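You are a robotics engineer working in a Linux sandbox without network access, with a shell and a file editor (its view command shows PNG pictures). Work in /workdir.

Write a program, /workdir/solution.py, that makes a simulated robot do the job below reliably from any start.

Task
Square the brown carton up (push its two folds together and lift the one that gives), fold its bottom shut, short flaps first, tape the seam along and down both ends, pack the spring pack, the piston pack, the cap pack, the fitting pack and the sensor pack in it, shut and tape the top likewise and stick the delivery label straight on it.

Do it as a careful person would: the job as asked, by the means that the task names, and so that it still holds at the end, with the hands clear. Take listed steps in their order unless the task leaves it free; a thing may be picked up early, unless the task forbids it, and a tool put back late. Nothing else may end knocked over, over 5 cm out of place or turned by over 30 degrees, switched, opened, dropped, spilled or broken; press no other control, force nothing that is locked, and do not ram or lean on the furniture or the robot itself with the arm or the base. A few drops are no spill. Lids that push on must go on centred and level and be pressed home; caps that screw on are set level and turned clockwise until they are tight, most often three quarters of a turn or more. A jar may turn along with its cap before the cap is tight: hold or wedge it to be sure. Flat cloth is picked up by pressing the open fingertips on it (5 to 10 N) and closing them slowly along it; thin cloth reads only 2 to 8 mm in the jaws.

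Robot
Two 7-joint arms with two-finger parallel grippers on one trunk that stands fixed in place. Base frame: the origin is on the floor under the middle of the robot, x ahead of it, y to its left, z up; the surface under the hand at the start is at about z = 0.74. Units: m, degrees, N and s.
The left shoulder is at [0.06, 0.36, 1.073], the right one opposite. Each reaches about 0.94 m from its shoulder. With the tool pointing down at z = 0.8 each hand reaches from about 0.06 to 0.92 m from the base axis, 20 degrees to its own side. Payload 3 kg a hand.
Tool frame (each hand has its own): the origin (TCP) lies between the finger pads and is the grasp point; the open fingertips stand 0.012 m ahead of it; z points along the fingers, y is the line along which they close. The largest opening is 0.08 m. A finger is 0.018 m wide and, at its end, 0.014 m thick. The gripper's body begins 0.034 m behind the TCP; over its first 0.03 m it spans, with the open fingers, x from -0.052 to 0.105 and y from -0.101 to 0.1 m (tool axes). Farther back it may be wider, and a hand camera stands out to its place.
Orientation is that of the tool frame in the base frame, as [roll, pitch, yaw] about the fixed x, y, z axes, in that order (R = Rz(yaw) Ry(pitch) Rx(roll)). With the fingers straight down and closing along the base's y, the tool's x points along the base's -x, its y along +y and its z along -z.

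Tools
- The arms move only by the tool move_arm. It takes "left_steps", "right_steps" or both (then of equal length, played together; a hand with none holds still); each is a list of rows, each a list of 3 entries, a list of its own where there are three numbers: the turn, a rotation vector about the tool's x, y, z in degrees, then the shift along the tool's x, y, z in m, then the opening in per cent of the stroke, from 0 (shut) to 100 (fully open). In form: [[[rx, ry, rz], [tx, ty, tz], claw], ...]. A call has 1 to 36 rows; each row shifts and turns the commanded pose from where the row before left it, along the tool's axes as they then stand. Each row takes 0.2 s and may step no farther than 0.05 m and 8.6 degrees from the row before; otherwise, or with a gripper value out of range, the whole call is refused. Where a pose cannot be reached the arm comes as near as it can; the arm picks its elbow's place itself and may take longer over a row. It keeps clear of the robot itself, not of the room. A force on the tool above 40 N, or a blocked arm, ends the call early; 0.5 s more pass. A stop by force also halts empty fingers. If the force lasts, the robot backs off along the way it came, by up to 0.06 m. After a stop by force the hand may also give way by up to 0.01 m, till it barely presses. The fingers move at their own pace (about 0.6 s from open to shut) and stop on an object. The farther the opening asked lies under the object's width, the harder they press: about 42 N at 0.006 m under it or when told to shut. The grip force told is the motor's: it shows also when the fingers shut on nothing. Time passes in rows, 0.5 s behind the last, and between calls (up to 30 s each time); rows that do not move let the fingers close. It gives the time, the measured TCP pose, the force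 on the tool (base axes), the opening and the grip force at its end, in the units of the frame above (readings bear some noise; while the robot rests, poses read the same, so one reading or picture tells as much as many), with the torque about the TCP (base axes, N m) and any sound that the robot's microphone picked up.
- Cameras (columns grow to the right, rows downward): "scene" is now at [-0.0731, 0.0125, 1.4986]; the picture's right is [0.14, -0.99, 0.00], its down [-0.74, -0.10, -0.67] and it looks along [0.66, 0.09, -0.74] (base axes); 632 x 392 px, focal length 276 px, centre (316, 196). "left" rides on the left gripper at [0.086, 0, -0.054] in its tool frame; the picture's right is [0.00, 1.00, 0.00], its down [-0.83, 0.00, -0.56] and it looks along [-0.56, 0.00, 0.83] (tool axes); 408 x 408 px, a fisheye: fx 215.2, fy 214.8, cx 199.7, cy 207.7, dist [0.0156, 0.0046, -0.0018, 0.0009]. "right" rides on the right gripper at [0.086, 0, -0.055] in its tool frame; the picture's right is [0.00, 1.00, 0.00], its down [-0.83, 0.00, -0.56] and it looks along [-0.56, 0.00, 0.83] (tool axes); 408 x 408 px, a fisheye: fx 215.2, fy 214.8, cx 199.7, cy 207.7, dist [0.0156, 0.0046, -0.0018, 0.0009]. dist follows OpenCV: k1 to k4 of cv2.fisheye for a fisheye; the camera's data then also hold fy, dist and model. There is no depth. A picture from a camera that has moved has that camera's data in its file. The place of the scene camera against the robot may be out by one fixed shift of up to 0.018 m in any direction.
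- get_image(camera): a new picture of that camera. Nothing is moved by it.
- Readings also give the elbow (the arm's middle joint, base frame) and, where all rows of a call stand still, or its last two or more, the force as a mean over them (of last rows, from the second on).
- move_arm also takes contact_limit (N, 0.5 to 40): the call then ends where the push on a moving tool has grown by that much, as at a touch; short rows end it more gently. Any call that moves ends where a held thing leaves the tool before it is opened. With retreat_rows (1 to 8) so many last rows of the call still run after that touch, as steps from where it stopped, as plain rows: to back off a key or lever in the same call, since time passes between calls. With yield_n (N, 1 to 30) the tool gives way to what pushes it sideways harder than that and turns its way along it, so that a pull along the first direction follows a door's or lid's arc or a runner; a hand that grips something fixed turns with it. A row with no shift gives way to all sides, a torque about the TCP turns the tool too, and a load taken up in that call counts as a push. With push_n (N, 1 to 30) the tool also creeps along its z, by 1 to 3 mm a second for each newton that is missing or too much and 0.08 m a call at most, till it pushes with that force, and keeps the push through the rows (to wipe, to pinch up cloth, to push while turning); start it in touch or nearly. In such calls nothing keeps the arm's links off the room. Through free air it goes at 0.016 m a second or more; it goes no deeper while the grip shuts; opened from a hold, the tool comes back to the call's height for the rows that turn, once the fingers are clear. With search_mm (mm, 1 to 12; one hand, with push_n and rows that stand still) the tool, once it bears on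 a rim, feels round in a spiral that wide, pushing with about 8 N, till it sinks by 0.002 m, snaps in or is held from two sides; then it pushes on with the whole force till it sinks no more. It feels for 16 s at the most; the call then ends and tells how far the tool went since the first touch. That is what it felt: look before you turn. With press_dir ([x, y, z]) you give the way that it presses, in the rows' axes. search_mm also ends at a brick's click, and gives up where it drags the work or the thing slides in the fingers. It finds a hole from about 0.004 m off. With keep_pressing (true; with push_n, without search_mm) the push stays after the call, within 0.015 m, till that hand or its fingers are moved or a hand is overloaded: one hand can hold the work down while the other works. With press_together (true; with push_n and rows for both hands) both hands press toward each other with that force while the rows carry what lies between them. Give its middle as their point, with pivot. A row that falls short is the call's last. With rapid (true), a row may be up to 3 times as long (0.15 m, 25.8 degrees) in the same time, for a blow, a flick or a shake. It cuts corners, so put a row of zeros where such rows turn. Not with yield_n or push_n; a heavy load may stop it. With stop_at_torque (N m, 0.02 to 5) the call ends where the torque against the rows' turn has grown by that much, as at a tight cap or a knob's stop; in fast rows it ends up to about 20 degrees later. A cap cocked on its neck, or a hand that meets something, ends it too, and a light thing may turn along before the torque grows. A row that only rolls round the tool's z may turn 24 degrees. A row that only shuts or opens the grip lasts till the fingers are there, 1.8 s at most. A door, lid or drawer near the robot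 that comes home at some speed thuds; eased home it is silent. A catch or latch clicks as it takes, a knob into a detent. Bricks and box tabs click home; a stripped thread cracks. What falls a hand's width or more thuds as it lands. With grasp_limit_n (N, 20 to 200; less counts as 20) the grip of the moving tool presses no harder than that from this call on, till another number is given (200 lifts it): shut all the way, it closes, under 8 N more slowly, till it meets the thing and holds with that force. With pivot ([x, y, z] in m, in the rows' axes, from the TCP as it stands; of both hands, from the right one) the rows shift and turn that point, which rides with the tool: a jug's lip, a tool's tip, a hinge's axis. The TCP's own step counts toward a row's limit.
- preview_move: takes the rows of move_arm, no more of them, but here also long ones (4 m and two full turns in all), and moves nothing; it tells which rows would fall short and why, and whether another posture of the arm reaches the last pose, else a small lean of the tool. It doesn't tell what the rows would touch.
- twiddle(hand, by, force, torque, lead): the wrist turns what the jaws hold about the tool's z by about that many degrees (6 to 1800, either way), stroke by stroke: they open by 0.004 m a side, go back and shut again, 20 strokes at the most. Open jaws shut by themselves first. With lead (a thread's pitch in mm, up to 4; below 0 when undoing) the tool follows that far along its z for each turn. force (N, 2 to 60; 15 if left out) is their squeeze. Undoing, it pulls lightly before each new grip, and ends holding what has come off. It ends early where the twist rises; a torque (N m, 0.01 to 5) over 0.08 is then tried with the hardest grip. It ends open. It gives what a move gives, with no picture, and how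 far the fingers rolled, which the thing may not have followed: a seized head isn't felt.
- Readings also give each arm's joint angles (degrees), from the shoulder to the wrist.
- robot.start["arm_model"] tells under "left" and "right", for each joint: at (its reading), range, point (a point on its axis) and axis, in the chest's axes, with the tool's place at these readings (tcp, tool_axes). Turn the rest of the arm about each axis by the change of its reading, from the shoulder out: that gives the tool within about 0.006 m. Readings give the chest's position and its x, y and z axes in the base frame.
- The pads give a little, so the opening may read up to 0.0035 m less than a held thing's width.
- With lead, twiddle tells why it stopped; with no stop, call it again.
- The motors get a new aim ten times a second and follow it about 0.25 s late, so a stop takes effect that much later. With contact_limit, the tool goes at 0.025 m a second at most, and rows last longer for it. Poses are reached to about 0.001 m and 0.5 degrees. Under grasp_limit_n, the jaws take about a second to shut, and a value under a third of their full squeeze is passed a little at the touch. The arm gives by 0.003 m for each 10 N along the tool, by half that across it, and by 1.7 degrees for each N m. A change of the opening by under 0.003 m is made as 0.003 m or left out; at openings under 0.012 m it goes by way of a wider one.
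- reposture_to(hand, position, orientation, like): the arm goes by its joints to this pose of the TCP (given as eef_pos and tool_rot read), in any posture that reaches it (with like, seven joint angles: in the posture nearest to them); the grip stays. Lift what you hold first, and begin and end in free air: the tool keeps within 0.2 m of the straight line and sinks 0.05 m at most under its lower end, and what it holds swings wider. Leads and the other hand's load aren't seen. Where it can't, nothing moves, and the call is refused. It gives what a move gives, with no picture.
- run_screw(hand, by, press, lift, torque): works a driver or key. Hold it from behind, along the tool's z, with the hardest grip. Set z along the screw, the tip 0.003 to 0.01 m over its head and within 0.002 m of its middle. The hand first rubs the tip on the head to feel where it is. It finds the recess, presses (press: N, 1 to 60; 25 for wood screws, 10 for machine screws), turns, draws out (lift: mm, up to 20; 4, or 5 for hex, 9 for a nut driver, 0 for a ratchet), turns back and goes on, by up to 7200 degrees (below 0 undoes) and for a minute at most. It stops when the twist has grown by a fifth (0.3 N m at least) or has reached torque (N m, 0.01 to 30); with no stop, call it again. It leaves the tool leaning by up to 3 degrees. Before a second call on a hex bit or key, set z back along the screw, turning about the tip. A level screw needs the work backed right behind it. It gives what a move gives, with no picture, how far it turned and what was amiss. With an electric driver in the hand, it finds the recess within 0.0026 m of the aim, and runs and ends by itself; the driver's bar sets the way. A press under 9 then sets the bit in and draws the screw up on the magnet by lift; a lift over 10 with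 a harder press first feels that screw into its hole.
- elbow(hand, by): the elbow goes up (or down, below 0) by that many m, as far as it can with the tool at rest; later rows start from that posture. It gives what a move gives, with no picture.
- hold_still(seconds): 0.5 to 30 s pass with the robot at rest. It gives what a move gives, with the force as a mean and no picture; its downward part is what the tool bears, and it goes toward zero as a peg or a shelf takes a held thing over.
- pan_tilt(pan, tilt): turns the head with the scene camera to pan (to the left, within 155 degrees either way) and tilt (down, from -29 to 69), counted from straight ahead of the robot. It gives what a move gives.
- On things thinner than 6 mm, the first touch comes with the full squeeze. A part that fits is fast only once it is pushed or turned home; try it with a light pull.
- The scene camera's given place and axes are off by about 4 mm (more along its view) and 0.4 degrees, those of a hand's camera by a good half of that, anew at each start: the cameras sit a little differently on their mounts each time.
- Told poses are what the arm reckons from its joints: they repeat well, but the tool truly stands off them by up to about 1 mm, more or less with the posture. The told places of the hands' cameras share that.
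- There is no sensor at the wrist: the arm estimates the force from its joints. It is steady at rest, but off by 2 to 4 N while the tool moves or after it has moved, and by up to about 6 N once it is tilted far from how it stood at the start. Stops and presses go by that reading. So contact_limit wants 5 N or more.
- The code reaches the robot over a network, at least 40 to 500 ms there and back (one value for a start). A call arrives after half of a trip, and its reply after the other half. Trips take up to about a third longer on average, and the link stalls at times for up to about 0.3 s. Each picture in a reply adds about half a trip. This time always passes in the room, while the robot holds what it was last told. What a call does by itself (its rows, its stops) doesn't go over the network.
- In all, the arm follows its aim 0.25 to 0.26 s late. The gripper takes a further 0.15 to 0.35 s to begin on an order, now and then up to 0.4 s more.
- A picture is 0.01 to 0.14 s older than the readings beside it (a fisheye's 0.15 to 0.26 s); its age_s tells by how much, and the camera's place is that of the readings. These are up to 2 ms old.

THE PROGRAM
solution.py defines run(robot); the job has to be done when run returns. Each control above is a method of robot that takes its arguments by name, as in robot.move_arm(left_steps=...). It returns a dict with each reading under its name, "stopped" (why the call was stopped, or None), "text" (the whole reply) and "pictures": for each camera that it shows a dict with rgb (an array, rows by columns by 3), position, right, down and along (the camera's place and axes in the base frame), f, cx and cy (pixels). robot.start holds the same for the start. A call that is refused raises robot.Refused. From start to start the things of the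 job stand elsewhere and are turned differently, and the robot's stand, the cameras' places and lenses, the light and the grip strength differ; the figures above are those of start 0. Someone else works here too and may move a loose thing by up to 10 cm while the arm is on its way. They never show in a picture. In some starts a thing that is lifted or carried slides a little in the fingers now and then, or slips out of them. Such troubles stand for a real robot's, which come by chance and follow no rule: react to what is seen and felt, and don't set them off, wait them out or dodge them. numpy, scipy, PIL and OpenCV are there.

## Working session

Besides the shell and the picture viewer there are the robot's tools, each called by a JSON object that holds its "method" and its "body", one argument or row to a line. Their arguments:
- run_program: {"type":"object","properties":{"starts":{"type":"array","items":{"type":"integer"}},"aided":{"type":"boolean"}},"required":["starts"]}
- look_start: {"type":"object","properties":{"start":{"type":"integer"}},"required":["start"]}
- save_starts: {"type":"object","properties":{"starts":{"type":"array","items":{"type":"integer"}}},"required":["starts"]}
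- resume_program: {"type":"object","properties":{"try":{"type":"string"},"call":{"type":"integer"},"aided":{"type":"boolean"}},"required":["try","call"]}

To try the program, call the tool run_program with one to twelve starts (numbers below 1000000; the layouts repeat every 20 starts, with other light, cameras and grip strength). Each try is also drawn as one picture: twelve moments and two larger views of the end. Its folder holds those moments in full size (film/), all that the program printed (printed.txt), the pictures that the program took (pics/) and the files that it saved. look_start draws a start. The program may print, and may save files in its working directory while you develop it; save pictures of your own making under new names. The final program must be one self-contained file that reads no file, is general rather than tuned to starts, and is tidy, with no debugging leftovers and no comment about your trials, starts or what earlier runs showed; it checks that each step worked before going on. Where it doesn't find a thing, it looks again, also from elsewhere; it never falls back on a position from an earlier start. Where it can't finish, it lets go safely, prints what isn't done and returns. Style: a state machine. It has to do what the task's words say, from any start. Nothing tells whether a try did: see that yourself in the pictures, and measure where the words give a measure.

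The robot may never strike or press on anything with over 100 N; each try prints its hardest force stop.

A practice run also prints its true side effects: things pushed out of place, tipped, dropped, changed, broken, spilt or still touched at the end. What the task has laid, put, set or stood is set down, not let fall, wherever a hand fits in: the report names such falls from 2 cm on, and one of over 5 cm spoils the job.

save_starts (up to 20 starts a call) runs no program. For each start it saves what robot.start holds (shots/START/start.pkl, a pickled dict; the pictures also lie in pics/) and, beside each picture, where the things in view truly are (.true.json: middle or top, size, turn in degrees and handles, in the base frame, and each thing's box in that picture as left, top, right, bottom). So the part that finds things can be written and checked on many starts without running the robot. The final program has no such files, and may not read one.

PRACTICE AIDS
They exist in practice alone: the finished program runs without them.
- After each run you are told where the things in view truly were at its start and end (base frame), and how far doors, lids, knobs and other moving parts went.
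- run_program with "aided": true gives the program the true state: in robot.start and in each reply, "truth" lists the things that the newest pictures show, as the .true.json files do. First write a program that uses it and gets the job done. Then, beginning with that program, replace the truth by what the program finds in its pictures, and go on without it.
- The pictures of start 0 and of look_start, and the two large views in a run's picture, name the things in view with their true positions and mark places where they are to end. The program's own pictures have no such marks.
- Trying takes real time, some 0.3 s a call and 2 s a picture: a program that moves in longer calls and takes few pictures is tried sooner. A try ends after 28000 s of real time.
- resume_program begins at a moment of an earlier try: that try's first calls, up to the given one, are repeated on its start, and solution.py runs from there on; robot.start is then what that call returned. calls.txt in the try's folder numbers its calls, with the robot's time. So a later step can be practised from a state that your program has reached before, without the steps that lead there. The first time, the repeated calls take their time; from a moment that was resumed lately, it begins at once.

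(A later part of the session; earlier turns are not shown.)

View /workdir/v/s0_scene.png

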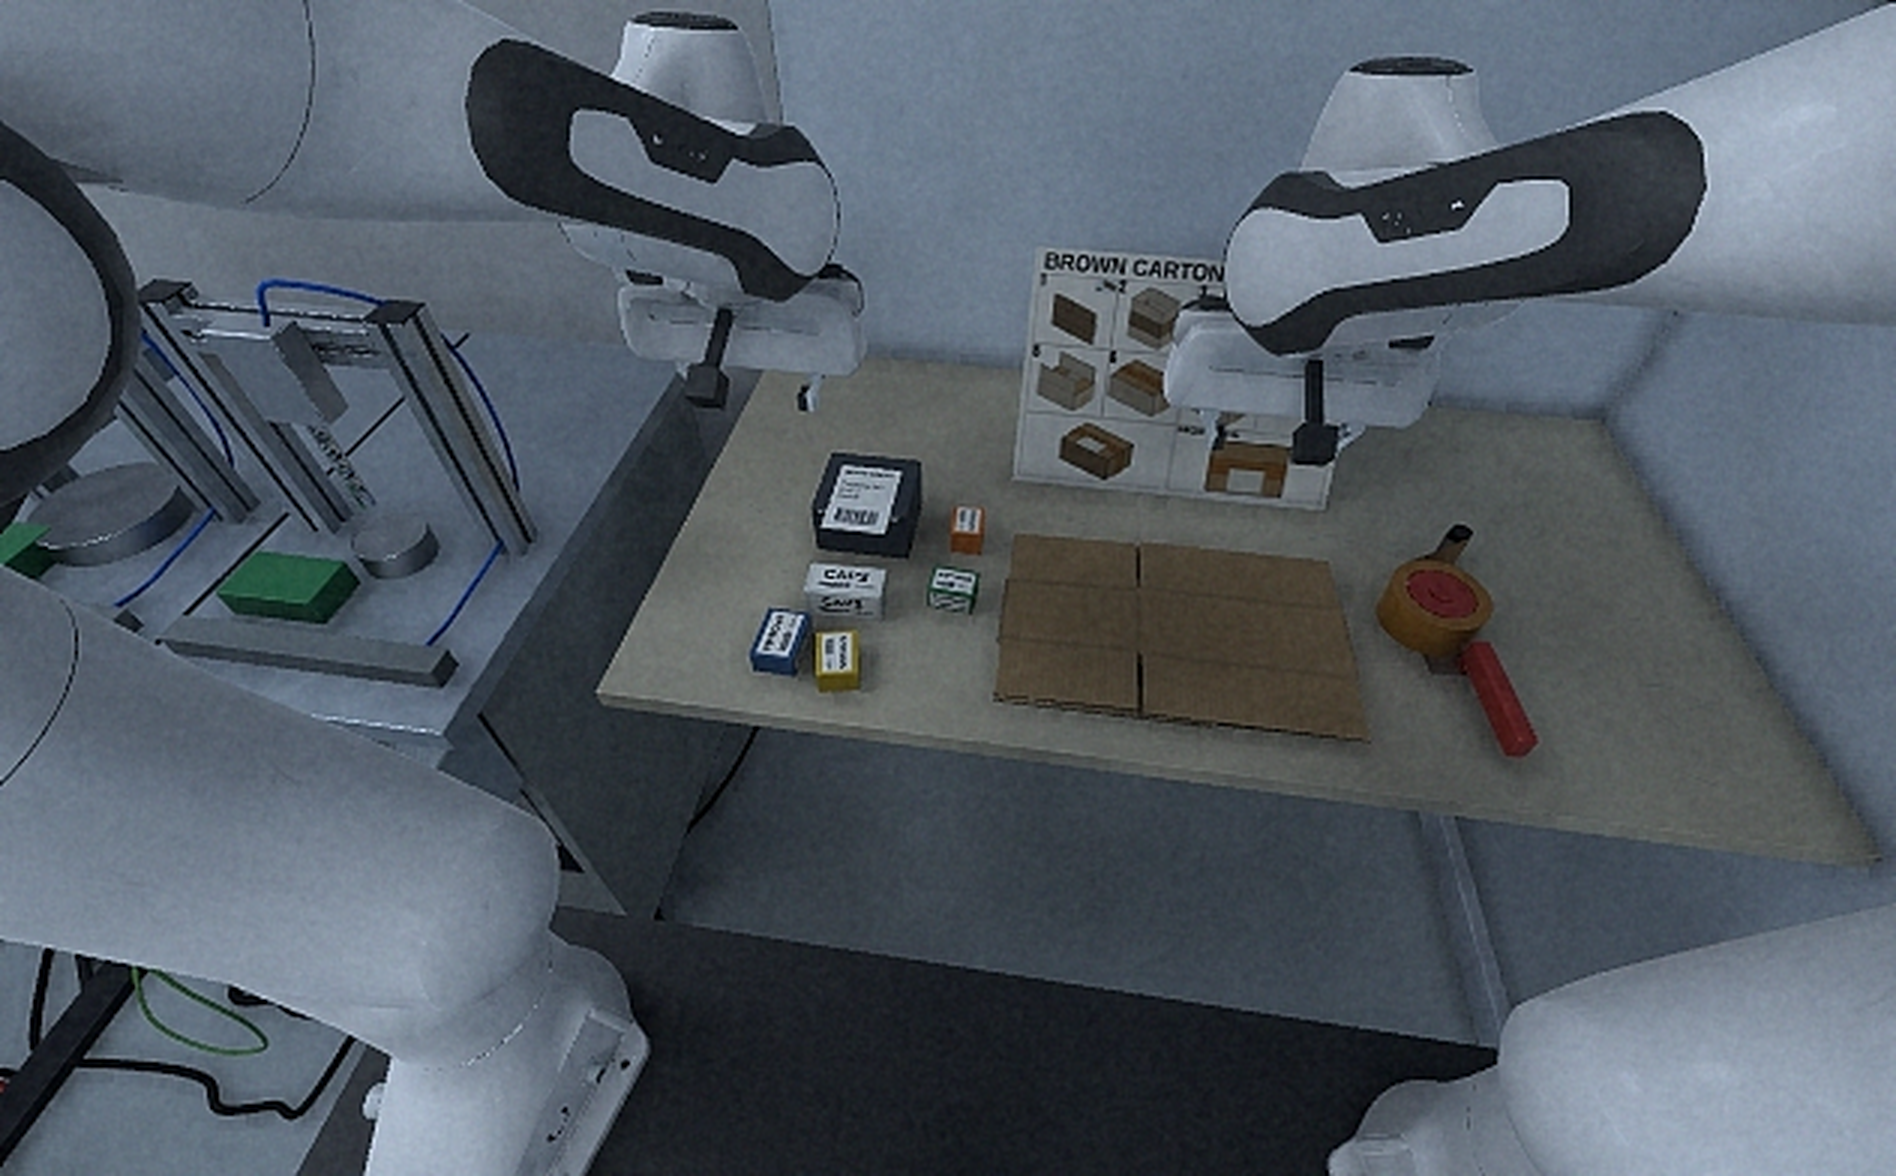

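View /workdir/v/s0_right.png

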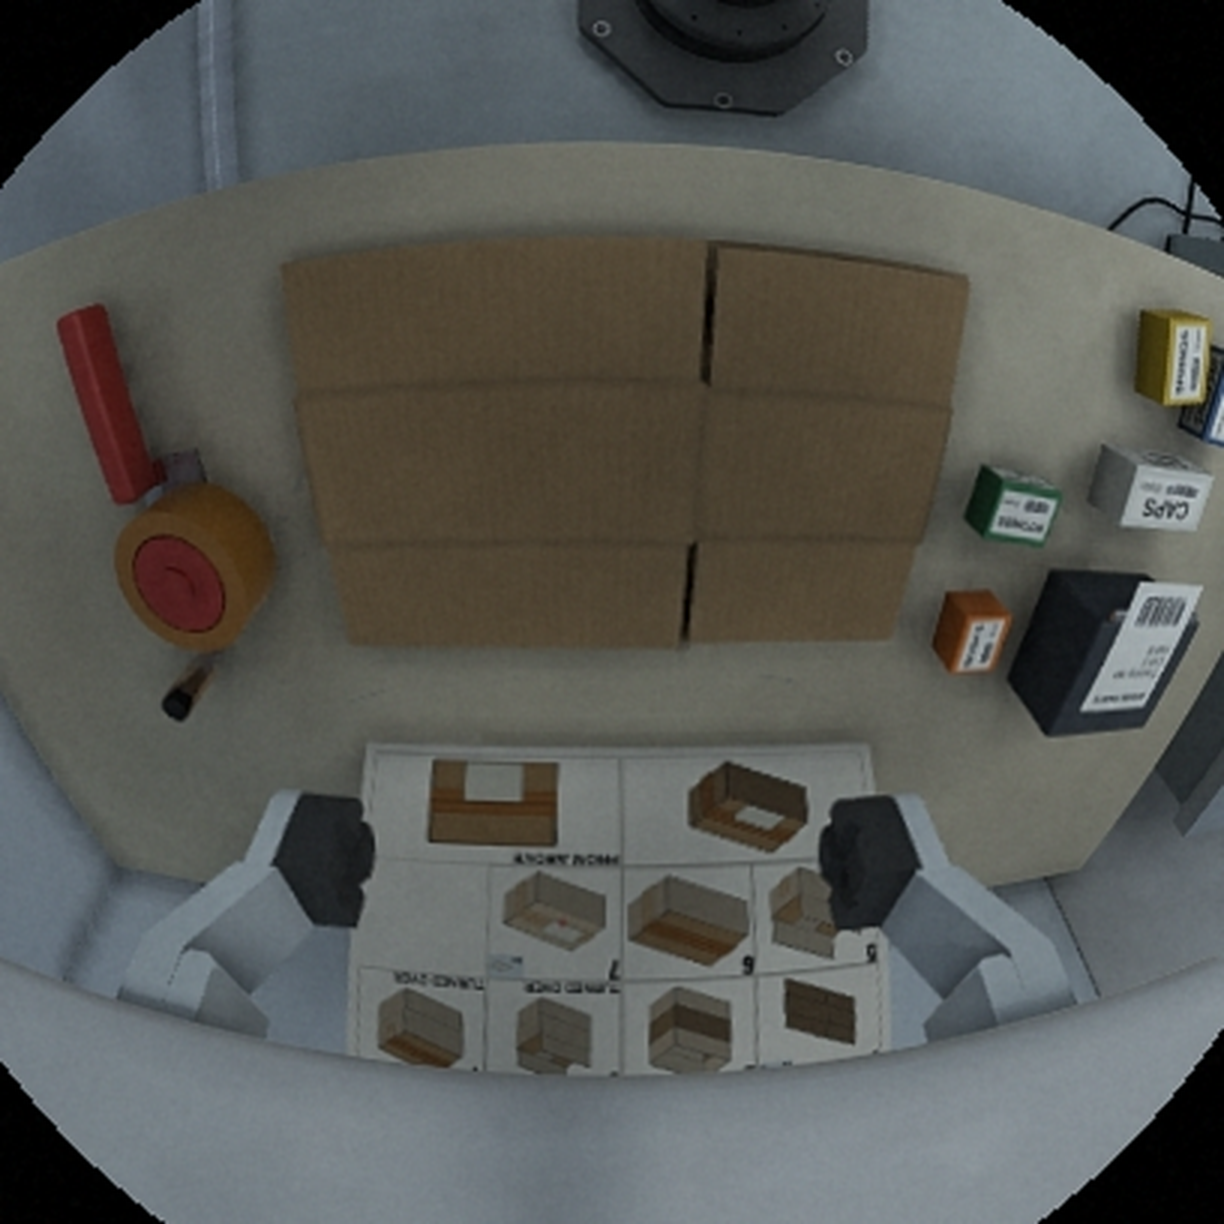

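```bash
cd /workdir; python3 -c "
from PIL import Image
for k in range(2):
    M=Image.new('RGB',(632*3,392*4))
    for i in range(12):
        s=k*12+i
        if s>=20: break
        M.paste(Image.open(f'shots/{s}/pics/000_scene.png'),((i%3)*632,(i//3)*392))
    M.save(f'v/all{k}.png')
"; python3 -c "import cv2,scipy,numpy;print(cv2.__version__,scipy.__version__,numpy.__version__)"; pip list 2>/dev/null | head -50
```

```text
4.12.0 1.16.1 2.3.5
```

View /workdir/v/all0.png

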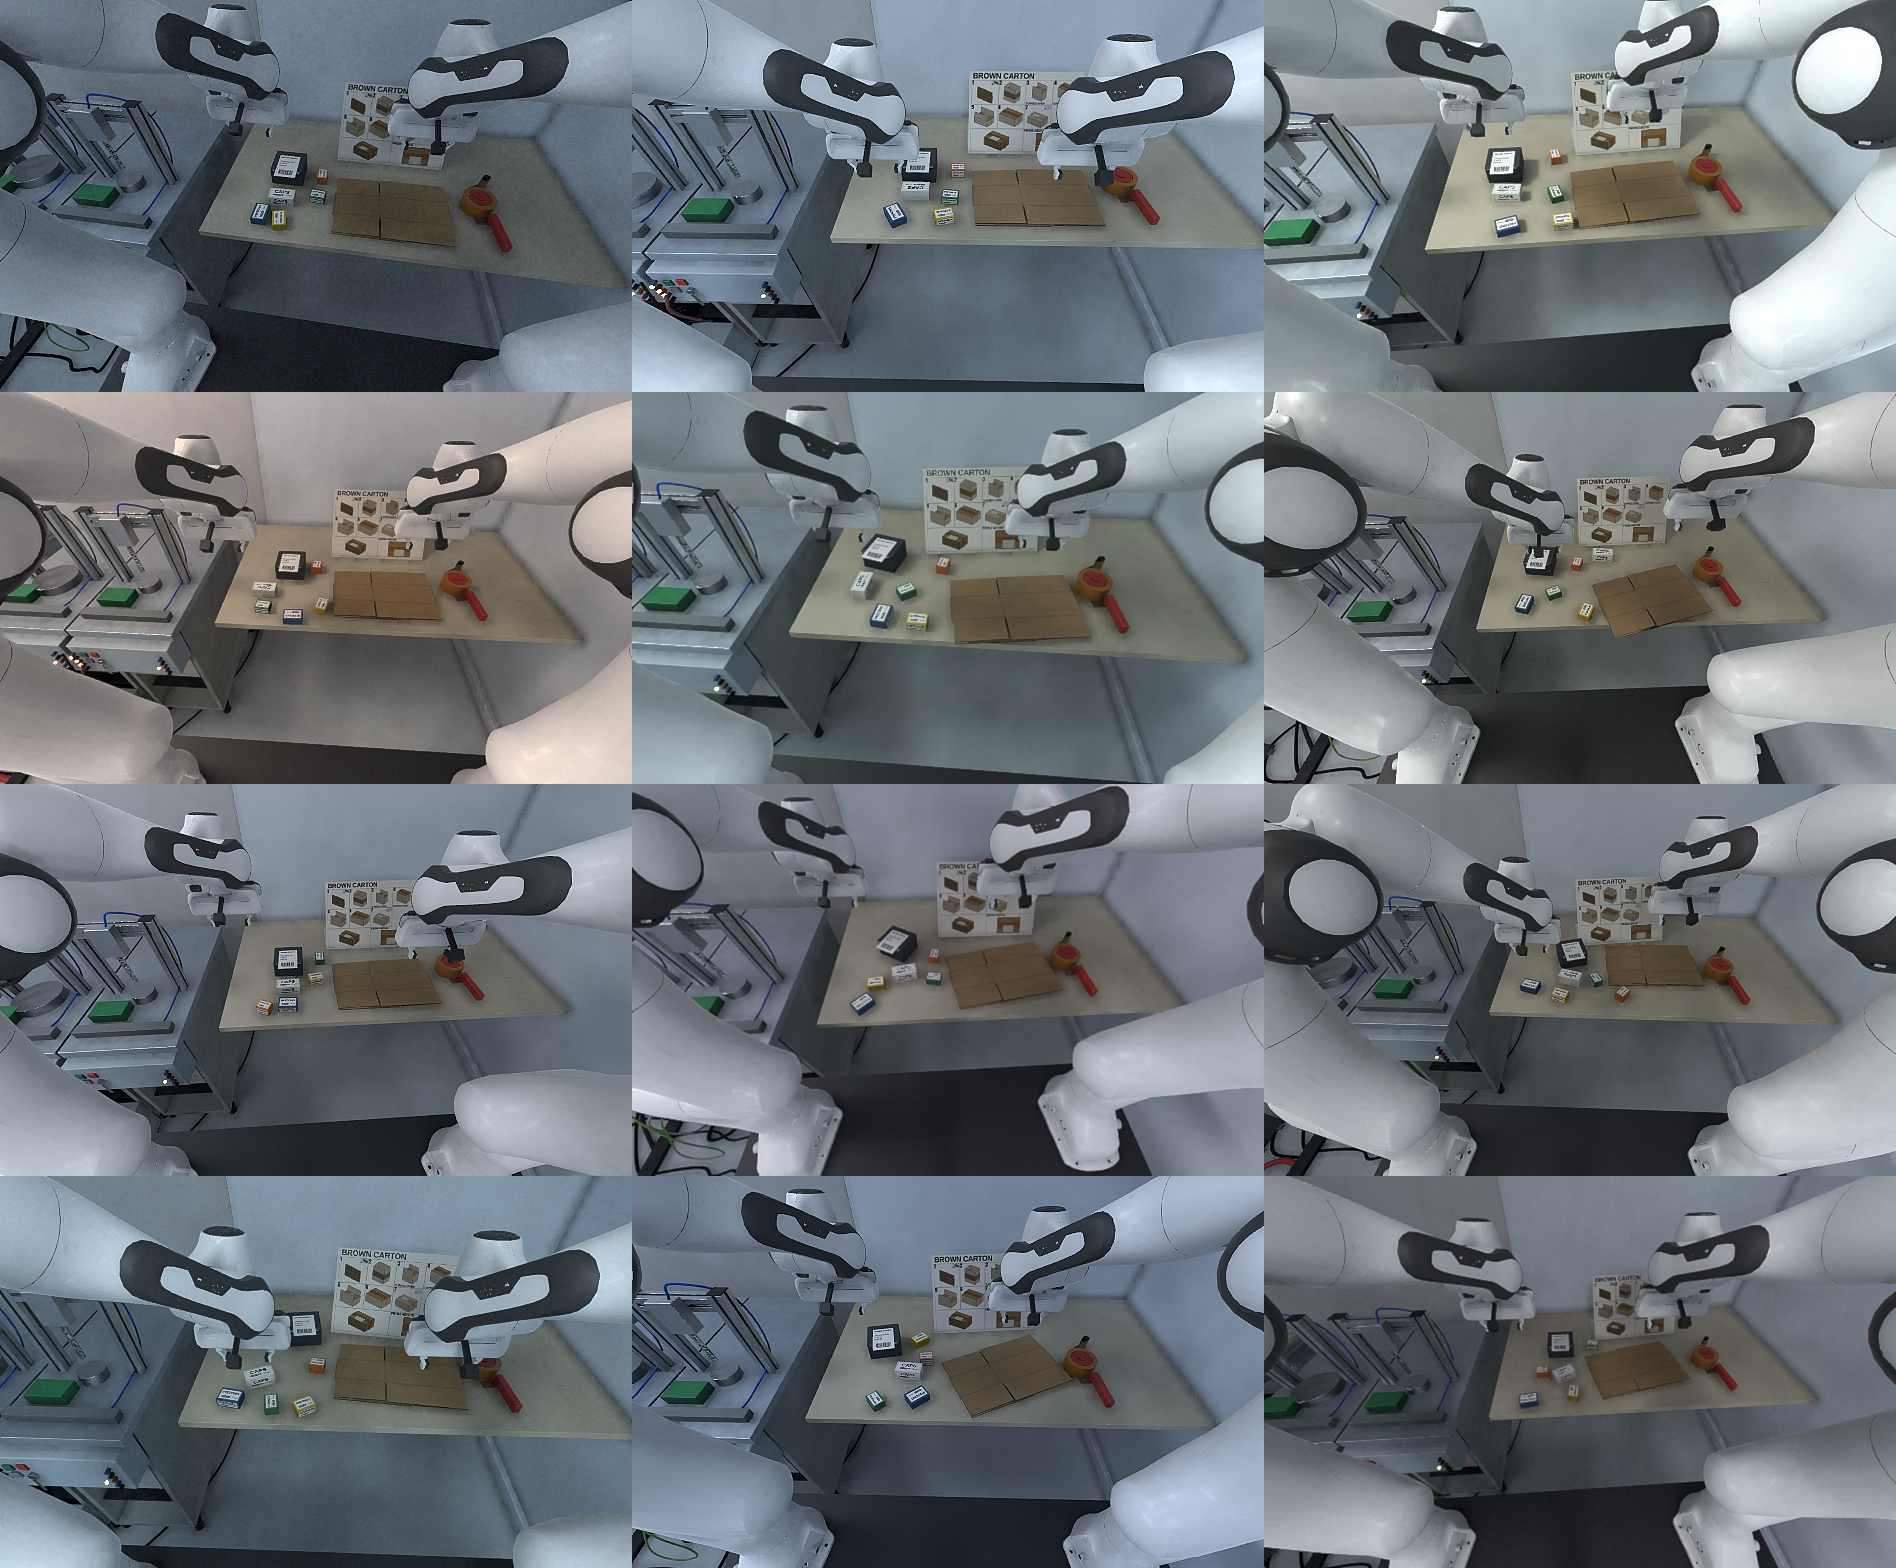

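View /workdir/v/all1.png

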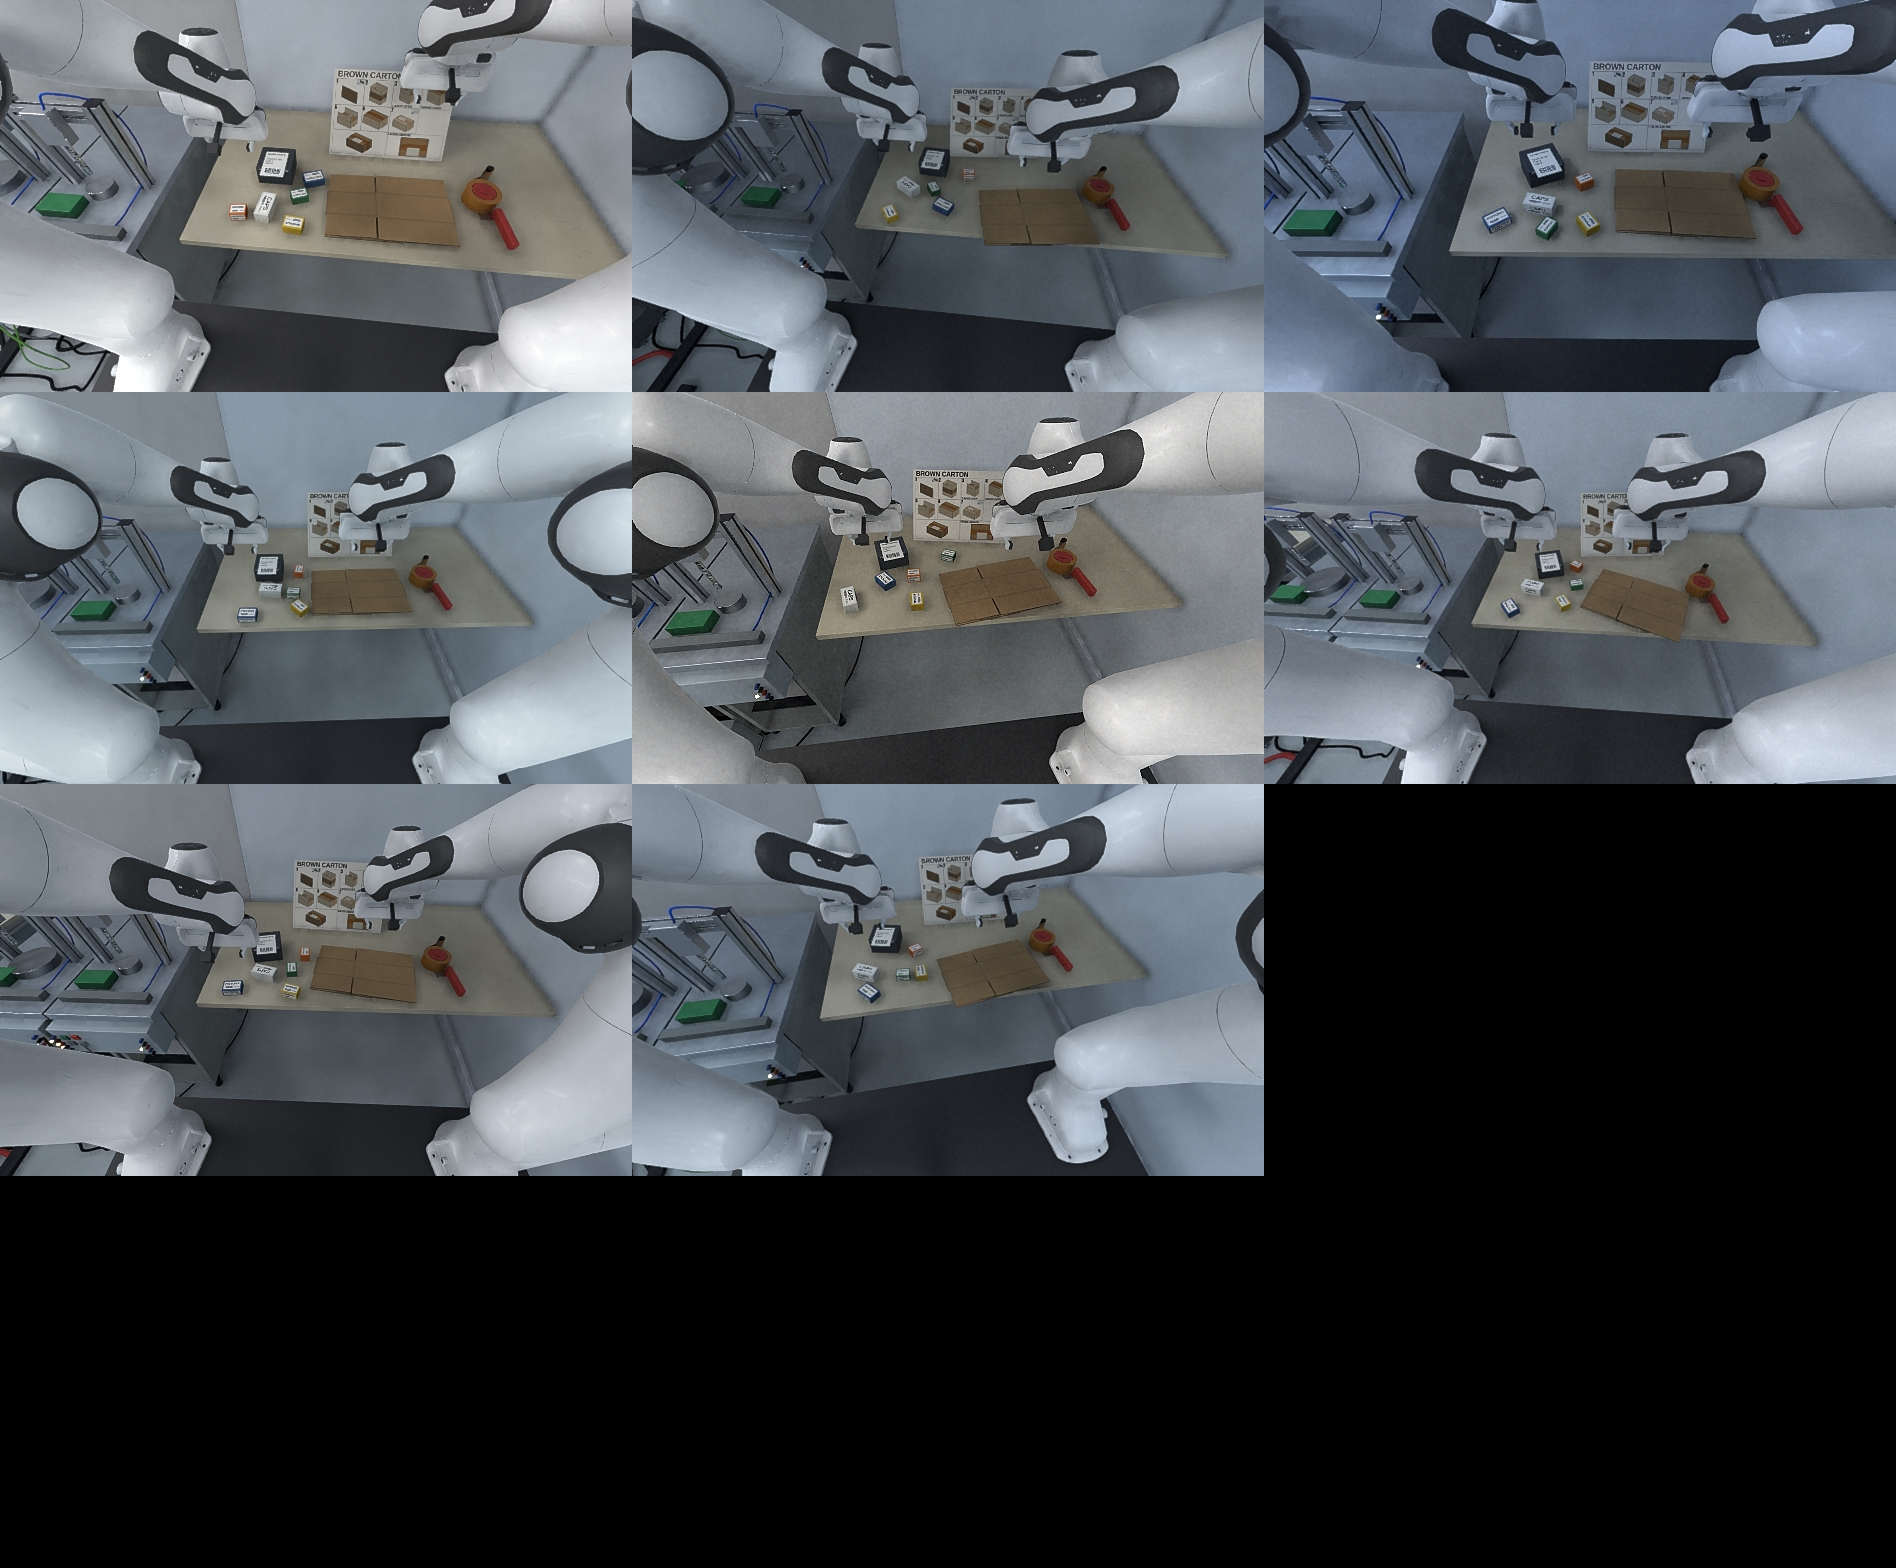

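```bash
mkdir -p /workdir/dev && cd /workdir/dev && cat > base0.py <<'EOF'
import math, pickle
import numpy as np
import cv2
from scipy.spatial.transform import Rotation as Rot, Slerp

def V(*a): return np.array(a, float)
def unit(v): v=np.asarray(v,float); return v/np.linalg.norm(v)
def rot(axis, deg): return Rot.from_rotvec(unit(axis)*math.radians(deg)).as_matrix()
X,Y,Z=np.eye(3)
DOWN=np.diag([-1.,1,-1])
def frame(z, x):
    z=unit(z); x=unit(np.asarray(x,float)-z*np.dot(x,z)); return np.column_stack([x,np.cross(z,x),z])
CAM_AT=V(0.086,0,-0.054); CAM_TILT=rot(Y,-34.25)
def cam_pose(eye, target, xdir):
    Rc=frame(np.asarray(target)-eye, xdir)
    R=Rc@CAM_TILT.T
    return np.asarray(eye)-R@CAM_AT, R

class Bot:
    def __init__(s, robot):
        s.r=robot; s.last=robot.start; s.cmd={}
        for h in ('left','right'): s.cmd[h]=list(s.pose(h))+[s.last[h+'_opening']]
        s.n=0
    def pose(s,h):
        return np.array(s.last[h+'_eef_pos']), Rot.from_euler('xyz',s.last[h+'_tool_rot'],degrees=True).as_matrix()
    def force(s,h): return np.array(s.last[h+'_ft_force'])
    def show(s,tag=''):
        L=s.last
        print(tag,'t=%.1f'%L['time_s'],'stop=',L.get('stopped'))
        for h in ('left','right'):
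            print('   ',h,L[h+'_eef_pos'],L[h+'_tool_rot'],'F',L[h+'_ft_force'],'T',L[h+'_torque'],'o',L[h+'_opening'],L[h+'_gripper_force'],L[h+'_joint angles'])
    def go(s, left=None, right=None, step=0.04, turn=7., **kw):
        # each: list of (p,R,opening)
        ways={h:w for h,w in (('left',left),('right',right)) if w is not None}
        ways={h:(w if isinstance(w,list) else [w]) for h,w in ways.items()}
        n=max(len(w) for w in ways.values())
        rows={h:[] for h in ways}
        cur={h:list(s.pose(h))+[s.cmd[h][2]] for h in ways}
        for i in range(n):
            tgt={}
            k=1
            for h,w in ways.items():
                t=list(w[min(i,len(w)-1)])+[None]*2
                t=[cur[h][j] if t[j] is None else t[j] for j in range(3)]
                tgt[h]=t
                k=max(k,math.ceil(np.linalg.norm(t[0]-cur[h][0])/step),math.ceil(np.degrees(Rot.from_matrix(cur[h][1].T@t[1]).magnitude())/turn))
            for h in ways:
                p,R,o=cur[h]; rv=Rot.from_matrix(R.T@tgt[h][1]).as_rotvec()/k; d=(tgt[h][0]-p)/k
                for j in range(k):
                    rows[h].append([np.degrees(rv).tolist(),(R.T@d).tolist(),float(np.clip(tgt[h][2]/0.08*100,0,100))])
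                    R=R@Rot.from_rotvec(rv).as_matrix()
                cur[h]=tgt[h]
        N=len(next(iter(rows.values())))
        for a in range(0,N,36):
            s.last=s.r.move_arm(**{h+'_steps':rows[h][a:a+36] for h in rows},**kw)
            if s.last['stopped']: break
        for h in ways: s.cmd[h]=cur[h]
        return s.last['stopped']
    def pic(s,cam,name=None):
        r=s.r.get_image(camera=cam)
        p=r['pictures'][cam]
        if name:
            pickle.dump(dict(p,truth=r.get('truth')),open(name+'.pkl','wb'))
        return p
EOF
cat > ex1.py <<'EOF'
def run(robot):
    b=Bot(robot)
    print(robot.start.get('truth'))
    b.go(right=cam_pose(V(0.66,-0.17,1.0),V(0.88,-0.17,0.89),-Z)); b.show()
    print(b.last['text']); print(b.last.keys(), b.last['pictures'].keys())
    b.pic('right','leaf0')
    for i,(y,z) in enumerate([(-0.07,0.96),(-0.27,0.96),(-0.27,0.88),(-0.07,0.88)]):
        b.go(right=cam_pose(V(0.68,y,z+0.04),V(0.88,y,z-0.04),-Z)); b.show()
        b.pic('right','leaf%d'%(i+1))
    b.go(right=(V(0.6,-0.3,1.0),DOWN))
    g=V(0.62,-0.48,0.77)
    b.go(right=cam_pose(g+V(0,0,0.2),g,-X)); b.show(); b.pic('right','gun0')
    b.go(right=cam_pose(g+V(0.07,0,0.14),g+V(0.07,0,0),-X)); b.show(); b.pic('right','gun1')
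    b.go(right=cam_pose(g+V(0.03,0.13,0.09),g+V(0.03,0,0),Y)); b.show(); b.pic('right','gun2')
    b.go(right=cam_pose(g+V(0.1,0.12,0.06),g+V(0.1,0,0),Y-Z)); b.show(); b.pic('right','gun3')
    b.go(right=cam_pose(g+V(-0.03,0.12,0.06),g+V(-0.03,0,0),Y-Z)); b.show(); b.pic('right','gun4')
    b.go(right=(V(0.6,-0.45,1.0),DOWN))
    b.go(right=cam_pose(g+V(0.07,-0.12,0.08),g+V(0.07,0,0),-Y-Z)); b.show(); b.pic('right','gun5')
    b.go(right=(V(0.6,-0.45,1.0),DOWN))
    l=V(0.665,0.215,0.81)
    b.go(left=cam_pose(l+V(-0.15,0,0.1),l,-X-Z)); b.show(); b.pic('left','lab0')
    b.go(left=(V(0.6,0.25,1.0),DOWN))
    b.go(left=cam_pose(l+V(-0.02,0.15,0.06),l,Y-Z)); b.show(); b.pic('left','lab1')
    b.go(left=(V(0.6,0.25,1.0),DOWN))
    print(b.last.get('truth'))
EOF
cat base0.py ex1.py > ../solution.py
```

```text
(no output)
```

{"method": "run_program", "body": {
  "starts": [0],
  "aided": true
}}

```text
start 0: the program ran to its end; ended at 56 s after 31 calls; force stops 0; side effects: none; picture: runs/003_start0/film.png
truly, at the start (base frame, m): brown carton middle [0.575, -0.09, 0.742], turned -90.0 degrees; spring pack middle [0.46, 0.203, 0.756], turned -167.0 degrees; brown carton inside top [0.53, -0.09, 0.823], turned -90.0 degrees; piston pack middle [0.478, 0.272, 0.755], turned -2.0 degrees; cap pack middle [0.558, 0.215, 0.761], turned -88.0 degrees; fitting pack middle [0.587, 0.091, 0.755], turned -95.0 degrees; sensor pack middle [0.688, 0.087, 0.758], turned -177.0 degrees; delivery label middle [0.665, 0.215, 0.815], turned -90.0 degrees; brown carton back wall middle [0.575, -0.25, 0.751], turned to 178.0 degrees (shut 90.0, open 0.0); brown carton back bottom flap middle [0.484, -0.25, 0.751], turned to 0.0 degrees (shut 90.0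, open 0.0); brown carton front bottom flap middle [0.484, -0.09, 0.742], turned to 0.0 degrees (shut 90.0, open 0.0); label feeder middle [0.691, 0.215, 0.777], turned -90.0 degrees; brown carton back top flap middle [0.666, -0.25, 0.751], turned to 0.0 degrees (shut 90.0, open 0.0); brown carton left bottom flap middle [0.488, -0.05, 0.748], turned to 0.0 degrees (shut 90.0, open 0.0); brown carton left wall middle [0.575, -0.05, 0.748], turned to 2.0 degrees (shut 90.0, open 0.0); brown carton front top flap middle [0.666, -0.09, 0.742], turned to 0.0 degrees (shut 90.0, open 0.0)
truly, at the end (base frame, m): spring pack middle [0.46, 0.203, 0.756], turned -167.0 degrees; brown carton inside top [0.53, -0.09, 0.823], turned -90.0 degrees; piston pack middle [0.478, 0.272, 0.755], turned -2.0 degrees; cap pack middle [0.558, 0.215, 0.761], turned -88.0 degrees; fitting pack middle [0.587, 0.091, 0.755], turned -95.0 degrees; sensor pack middle [0.688, 0.087, 0.758], turned -177.0 degrees; delivery label middle [0.665, 0.215, 0.815], turned -90.0 degrees; red tape gun middle [0.594, -0.478, 0.769], turned 5.0 degrees; label feeder middle [0.691, 0.215, 0.777], turned -90.0 degrees; brown carton right wall middle [0.575, -0.29, 0.745], turned to 2.0 degrees (shut 90.0, open 0.0); brown carton back wall middle [0.575, -0.25, 0.751], turned to 178.0 degrees (shut 90.0, open 0.0); brown carton right bottom flap middle [0.488, -0.29, 0.745], turned to -0.0 degrees (shut 90.0, open 0.0); brown carton back top flap middle [0.666, -0.25, 0.751], turned to 0.0 degrees (shut 90.0, open 0.0); brown carton back bottom flap middle [0.484, -0.25, 0.751], turned to 0.0 degrees (shut 90.0, open 0.0); brown carton left wall middle [0.575, -0.05, 0.748], turned to 2.0 degrees (shut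 90.0, open 0.0); brown carton left top flap middle [0.662, -0.05, 0.748], turned to 0.0 degrees (shut 90.0, open 0.0)
truly, parts that move: brown carton back wall turns from 90 (shut) to 0 (open) degrees: 178 at the start, 178 to 178 on the way, 178 at the end; brown carton back bottom flap turns from 90 (shut) to 0 (open) degrees: 0 at the start, 0 to 0 on the way, 0 at the end; brown carton front bottom flap turns from 90 (shut) to 0 (open) degrees: 0 at the start, 0 to 0 on the way, 0 at the end; brown carton back top flap turns from 90 (shut) to 0 (open) degrees: 0 at the start, 0 to 0 on the way, 0 at the end; brown carton left bottom flap turns from 90 (shut) to 0 (open) degrees: 0 at the start, 0 to 0 on the way, 0 at the end; brown carton left wall turns from 90 (shut) to 0 (open) degrees: 2 at the start, 2 to 2 on the way, 2 at the end; brown carton front top flap turns from 90 (shut) to 0 (open) degrees: 0 at the start, 0 to 0 on the way, 0 at the end; brown carton left top flap turns from 90 (shut) to 0 (open) degrees: 0 at the start, 0 to 0 on the way, 0 at the end
tre': [0.478, 0.272, 0.755], 'size': [0.07, 0.05, 0.03], 'yaw': -2.0, 'tilt': 0, 'foot_top_z': [0.74, 0.77]}, {'name': 'cap pack', 'centre': [0.558, 0.215, 0.761], 'size': [0.09, 0.046, 0.042], 'yaw': -88.0, 'tilt': 0, 'foot_top_z': [0.74, 0.782]}, {'name': 'fitting pack', 'centre': [0.587, 0.091, 0.755], 'size': [0.055, 0.042, 0.03], 'yaw': -95.0, 'tilt': 0, 'foot_top_z': [0.74, 0.77]}, {'name': 'sensor pack', 'centre': [0.688, 0.087, 0.758], 'size': [0.05, 0.04, 0.036], 'yaw': -177.0, 'tilt': 0, 'foot_top_z': [0.74, 0.776]}, {'name': 'delivery label', 'centre': [0.665, 0.215, 0.815], 'size': [0.076, 0.114, 0.0], 'yaw': -90.0, 'tilt': 0, 'foot_top_z': [0.814, 0.816]}, {'name': 'red tape gun', 'centre':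 [0.594, -0.478, 0.769], 'size': [0.307, 0.125, 0.058], 'yaw': 5.0, 'tilt': 0, 'foot_top_z': [0.74, 0.798], 'handles': [[0.502, -0.503, 0.769]]}, {'name': 'label feeder', 'centre': [0.691, 0.215, 0.777], 'size': [0.12, 0.118, 0.075], 'yaw': -90.0, 'tilt': 0, 'foot_top_z': [0.74, 0.815]}, {'name': 'brown carton back wall', 'centre': [0.575, -0.25, 0.751], 'moves': 'turns', 'axis': [-1.0, 0.0, 0.0], 'pivot': [0.575, -0.37, 0.749], 'now': 178.0, 'shut_open': [90.0, 0.0]}, {'name': 'brown carton right bottom flap', 'centre': [0.488, -0.29, 0.745], 'handles': [[0.455, -0.264, 0.744]], 'moves': 'turns', 'axis': [0.0, 1.0, -0.03], 'pivot': [0.528, -0.29, 0.745], 'now': -0.0, 'shut_open': [90.0, 0.0]}, {'name': 'brown carton back top flap', 'centre': [0.666, -0.25, 0.751], 'handles': [[0.699, -0.25, 0.751]], 'moves': 'turns', 'axis': [0.0, 1.0, 0.0], 'pivot': [0.626, -0.25, 0.751], 'now': 0.0, 'shut_open': [90.0, 0.0]}, {'name': 'brown carton back bottom flap', 'centre': [0.484, -0.25, 0.751], 'handles': [[0.451, -0.289, 0.751]], 'moves': 'turns', 'axis': [0.0, -1.0, 0.0], 'pivot': [0.524, -0.25, 0.751], 'now': 0.0, 'shut_open': [90.0, 0.0]}, {'name': 'brown carton left wall', 'centre': [0.575, -0.05, 0.748], 'moves': 'turns', 'axis': [-1.0, 0.0, 0.0], 'pivot': [0.575, -0.13, 0.749], 'now': 2.0, 'shut_open': [90.0, 0.0]}, {'name': 'brown carton left top flap', 'centre': [0.662, -0.05, 0.748], 'handles': [[0.695, -0.05, 0.748]], 'moves': 'turns', 'axis': [0.0, 1.0, -0.03], 'pivot': [0.622, -0.05, 0.748], 'now': 0.0, 'shut_open': [90.0, 0.0]}, {'name': 'brown carton left bottom flap', 'centre': [0.488, -0.05, 0.748], 'handles': [[0.455, -0.076, 0.749]], 'moves': 'turns', 'axis': [0.0, -1.0, 0.03], 'pivot': [0.528, -0.05, 0.748], 'now': 0.0, 'shut_open': [90.0, 0.0]}]
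```

```bash
cd /workdir; ls runs/003_start0 runs/003_start0/pics; cut -c1-400 runs/003_start0/printed.txt | head -60; cat runs/003_start0/calls.txt | cut -c1-200 | head; cat > dev/mont.py <<'EOF'
import sys,pickle,numpy as np
from PIL import Image,ImageDraw
def load(f):
    if f.endswith('.pkl'): return Image.fromarray(pickle.load(open(f,'rb'))['rgb'])
    return Image.open(f).convert('RGB')
out,scale,cols=sys.argv[1],float(sys.argv[2]),int(sys.argv[3])
fs=sys.argv[4:]
ims=[load(f) for f in fs]
ims=[i.resize((int(i.width*scale),int(i.height*scale)),Image.LANCZOS) for i in ims]
w=max(i.width for i in ims);h=max(i.height for i in ims)
M=Image.new('RGB',(w*min(cols,len(ims)),h*((len(ims)+cols-1)//cols)))
for k,i in enumerate(ims):
    ImageDraw.Draw(i).text((4,4),fs[k].split('/')[-1],fill=(255,255,0))
    M.paste(i,((k%cols)*w,(k//cols)*h))
M.save(out)
EOF
R=runs/003_start0; python3 dev/mont.py v/a.png 2 2 $R/leaf[1-4].pkl; python3 dev/mont.py v/b.png 1.6 3 $R/gun?.pkl;  python3 dev/mont.py v/c.png 2 2 $R/lab?.pkl
```

```text
runs/003_start0:
calls.txt
film
film.png
gun0.pkl
gun1.pkl
gun2.pkl
gun3.pkl
gun4.pkl
gun5.pkl
lab0.pkl
lab1.pkl
leaf0.pkl
leaf1.pkl
leaf2.pkl
leaf3.pkl
leaf4.pkl
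pics
printed.txt
solution.py

runs/003_start0/pics:
000_left.json
000_left.png
000_right.json
000_right.png
000_scene.json
000_scene.png
002_right.json
002_right.png
004_right.json
004_right.png
007_right.json
007_right.png
010_right.json
010_right.png
012_right.json
012_right.png
016_right.json
016_right.png
018_right.json
018_right.png
021_right.json
021_right.png
024_right.json
024_right.png
026_right.json
026_right.png
030_right.json
030_right.png
034_left.json
034_left.png
038_left.json
038_left.png
[{'name': 'brown carton', 'centre': [0.575, -0.09, 0.742], 'size': [0.24, 0.101, 0.004], 'yaw': -90.0, 'tilt': 0, 'foot_top_z': [0.74, 0.743]}, {'name': 'spring pack', 'centre': [0.46, 0.203, 0.756], 'size': [0.06, 0.045, 0.032], 'yaw': -167.0, 'tilt': 0, 'foot_top_z': [0.74, 0.772]}, {'name': 'brown carton inside', 'top': [0.53, -0.09, 0.823], 'size': [0.228, 0.148], 'yaw': -90.0}, {'name': 'pist
 t=2.0 stop= None
    left [0.523, 0.2654, 1.059] [180.0, 0.0, 180.0] F [1.1, 0.2, 0.1] T [-0.04, -0.04, 0.04] o 0.08 0.0 [5.5, -12.0, 5.8, 133.9, 1.4, 58.0, 10.4]
    right [0.7604, -0.1698, 0.9951] [-180.0, 29.1, -179.8] F [-1.2, -1.4, 1.6] T [0.32, 0.01, 0.04] o 0.08 0.0 [15.5, 24.9, -0.4, 105.5, -18.9, 22.5, 30.8]
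time_s: 2.0
left_eef_pos: [0.523, 0.2654, 1.059]
left_tool_rot: [180.0, 0.0, 180.0]
left_ft_force: [1.1, 0.2, 0.1]
left_torque: [-0.04, -0.04, 0.04]
left_opening: 0.08
left_gripper_force: 0.0
left_joint angles: [5.5, -12.0, 5.8, 133.9, 1.4, 58.0, 10.4]
left_elbow: [0.0739, 0.35, 1.3993]
right_eef_pos: [0.7604, -0.1698, 0.9951]
right_tool_rot: [-180.0, 29.1, -179.8]
right_ft_force: [-1.2, -1.4, 1.6]
right_torque: [0.32, 0.01, 0.04]
right_opening: 0.08
right_gripper_force: 0.0
right_joint angles: [15.5, 24.9, -0.4, 105.5, -18.9, 22.5, 30.8]
right_elbow: [0.26, -0.3052, 1.3248]
right joints allow a turn about the tool's z of: [130.0, -260.0]
chest position: [-0.0003, 0.0002, 1.0731]
chest axes: [[1.0, 0.0001, 0.0003], [-0.0001, 1.0, 0.0], [-0.0003, 0.0, 1.0]]
head pan, tilt: [7.8, 47.9]
dict_keys(['stopped', 'text', 'time_s', 'left_eef_pos', 'left_tool_rot', 'left_ft_force', 'left_torque', 'left_opening', 'left_gripper_force', 'left_joint angles', 'left_elbow', 'right_eef_pos', 'right_tool_rot', 'right_ft_force', 'right_torque', 'right_opening', 'right_gripper_force', 'right_joint angles', 'right_elbow', "right joints allow a turn about the tool's z of", 'chest position', 'chest 
 t=4.9 stop= None
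    left [0.5233, 0.2655, 1.0588] [180.0, 0.0, 180.0] F [1.9, 0.7, 1.0] T [-0.18, -0.01, 0.08] o 0.08 0.0 [5.5, -12.0, 5.8, 133.9, 1.4, 58.0, 10.4]
    right [0.7829, -0.0714, 1.0029] [179.7, 34.0, 179.6] F [-1.6, -0.1, 0.7] T [0.09, -0.07, -0.12] o 0.08 0.0 [26.1, 32.5, -4.7, 93.3, -24.6, 24.5, 43.0]
 t=7.6 stop= None
    left [0.5235, 0.2649, 1.0587] [180.0, 0.0, 180.0] F [2.2, 0.3, 1.0] T [-0.04, 0.13, 0.13] o 0.08 0.0 [5.5, -11.9, 5.8, 133.9, 1.4, 58.0, 10.4]
    right [0.7813, -0.2705, 1.0039] [-179.7, 34.2, -179.9] F [-1.0, -1.5, 0.8] T [0.41, 0.05, 0.03] o 0.08 0.0 [5.6, 23.7, 0.7, 109.1, -16.7, 13.8, 21.2]
 t=10.4 stop= None
    left [0.5233, 0.2655, 1.0587] [180.0, 0.0, 180.0] F [2.0, 0.3, 0.7] T [-0.02, 0.07, 0.05] o 0.08 0.1 [5.5, -12.0, 5.8, 133.9, 1.4, 58.0, 10.4]
    right [0.7815, -0.2687, 0.9237] [179.8, 33.9, 179.8] F [-1.6, -2.5, 0.7] T [0.44, -0.08, 0.13] o 0.08 0.1 [8.4, 32.0, -3.1, 109.2, -18.9, 5.5, 24.7]
 t=13.0 stop= None
    left [0.5233, 0.2654, 1.0588] [180.0, 0.0, 180.0] F [1.8, 0.0, -0.1] T [-0.04, -0.01, 0.03] o 0.08 0.1 [5.5, -12.0, 5.8, 133.9, 1.4, 58.0, 10.4]
    right [0.7813, -0.07, 0.9231] [-179.7, 33.9, -180.0] F [-0.5, -1.4, 1.3] T [0.24, 0.15, -0.07] o 0.08 0.1 [33.0, 40.1, -13.1, 94.3, -20.1, 16.3, 43.1]
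 t=18.5 stop= None
    left [0.5232, 0.2659, 1.0588] [180.0, 0.0, 180.0] F [3.1, 0.0, 1.8] T [0.0, 0.17, 0.04] o 0.08 0.0 [5.5, -12.0, 5.8, 133.9, 1.4, 58.0, 10.4]
    right [0.6593, -0.4809, 0.8773] [-179.8, -34.5, 179.6] F [-0.2, 2.0, 0.9] T [-0.25, -0.25, -0.04] o 0.08 0.0 [-3.8, 46.5, -8.1, 76.1, -0.4, 91.7, -10.8]
 t=21.1 stop= None
    left [0.5234, 0.2655, 1.0587] [180.0, 0.0, 180.0] F [2.3, 0.0, 0.5] T [-0.12, 0.21, 0.16] o 0.08 0.1 [5.5, -12.0, 5.8, 133.9, 1.4, 58.0, 10.4]
    right [0.7255, -0.4803, 0.8201] [179.8, -34.3, -180.0] F [0.1, 1.4, -0.2] T [-0.13, -0.17, 0.15] o 0.08 0.1 [-7.1, 79.8, -6.3, 23.6, 0.7, 110.5, -9.9]
 t=26.1 stop= None
    left [0.5233, 0.2657, 1.0587] [180.0, 0.0, 180.0] F [1.8, -0.4, 0.7] T [0.0, 0.09, 0.16] o 0.08 0.0 [5.5, -12.0, 5.8, 133.9, 1.4, 58.0, 10.4]
    right [0.6506, -0.45, 0.8403] [180.0, 21.2, 90.0] F [-0.4, 1.4, 1.0] T [-0.06, -0.05, -0.04] o 0.08 0.1 [32.6, 35.2, -38.2, 118.2, -0.6, 32.7, 90.4]
 t=28.1 stop= None
    left [0.523, 0.2657, 1.059] [180.0, 0.1, 180.0] F [2.1, 0.0, -0.5] T [-0.02, -0.01, 0.15] o 0.08 0.0 [5.5, -12.0, 5.8, 133.9, 1.4, 58.0, 10.4]
    right [0.719, -0.4612, 0.8253] [-179.9, 29.0, 90.0] F [-1.4, 1.1, 2.2] T [-0.07, -0.25, -0.09] o 0.08 0.0 [30.6, 48.6, -38.5, 100.8, -1.8, 39.1, 93.8]
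 t=30.5 stop= None
    left [0.5233, 0.2654, 1.0584] [180.0, 0.0, 180.0] F [1.1, -0.1, 0.6] T [-0.06, -0.03, 0.23] o 0.08 0.0 [5.5, -11.9, 5.8, 133.9, 1.4, 58.0, 10.4]
    right [0.59, -0.4623, 0.824] [179.8, 29.4, 90.0] F [0.3, 1.2, 1.8] T [0.16, 0.04, -0.04] o 0.08 0.1 [44.7, 36.0, -48.5, 130.6, -8.0, 24.8, 99.3]
 t=38.9 stop= None
    left [0.5231, 0.2656, 1.0585] [180.0, 0.0, 180.0] F [1.5, -1.3, 1.5] T [-0.14, 0.0, 0.2] o 0.08 0.0 [5.5, -12.0, 5.8, 133.9, 1.4, 58.0, 10.4]
    right [0.6905, -0.5001, 0.8325] [-179.8, 22.1, -89.9] F [0.1, 0.1, -0.6] T [0.09, 0.01, -0.12] o 0.08 0.1 [-10.1, 39.1, -8.1, 97.9, 32.9, 54.7, -128.7]
 t=45.5 stop= None
    left [0.6148, 0.215, 0.8927] [179.9, 21.8, 179.7] F [2.8, -0.3, 0.4] T [-0.05, 0.16, 0.05] o 0.08 0.0 [12.1, 15.7, -0.2, 135.1, -29.3, 8.9, 39.8]
    right [0.6001, -0.45, 0.9998] [-179.9, 0.2, 179.8] F [-1.2, 0.0, -0.3] T [0.06, -0.13, -0.09] o 0.08 0.0 [18.6, 5.1, -28.4, 124.1, 3.0, 51.3, -11.4]
 t=51.9 stop= None
1 2.0 s move_arm
2 2.4 s get_image
3 4.9 s move_arm
4 5.4 s get_image
5 7.6 s move_arm
6 8.0 s get_image
7 10.4 s move_arm
8 10.9 s get_image
9 13.0 s move_arm
10 13.6 s get_image
```

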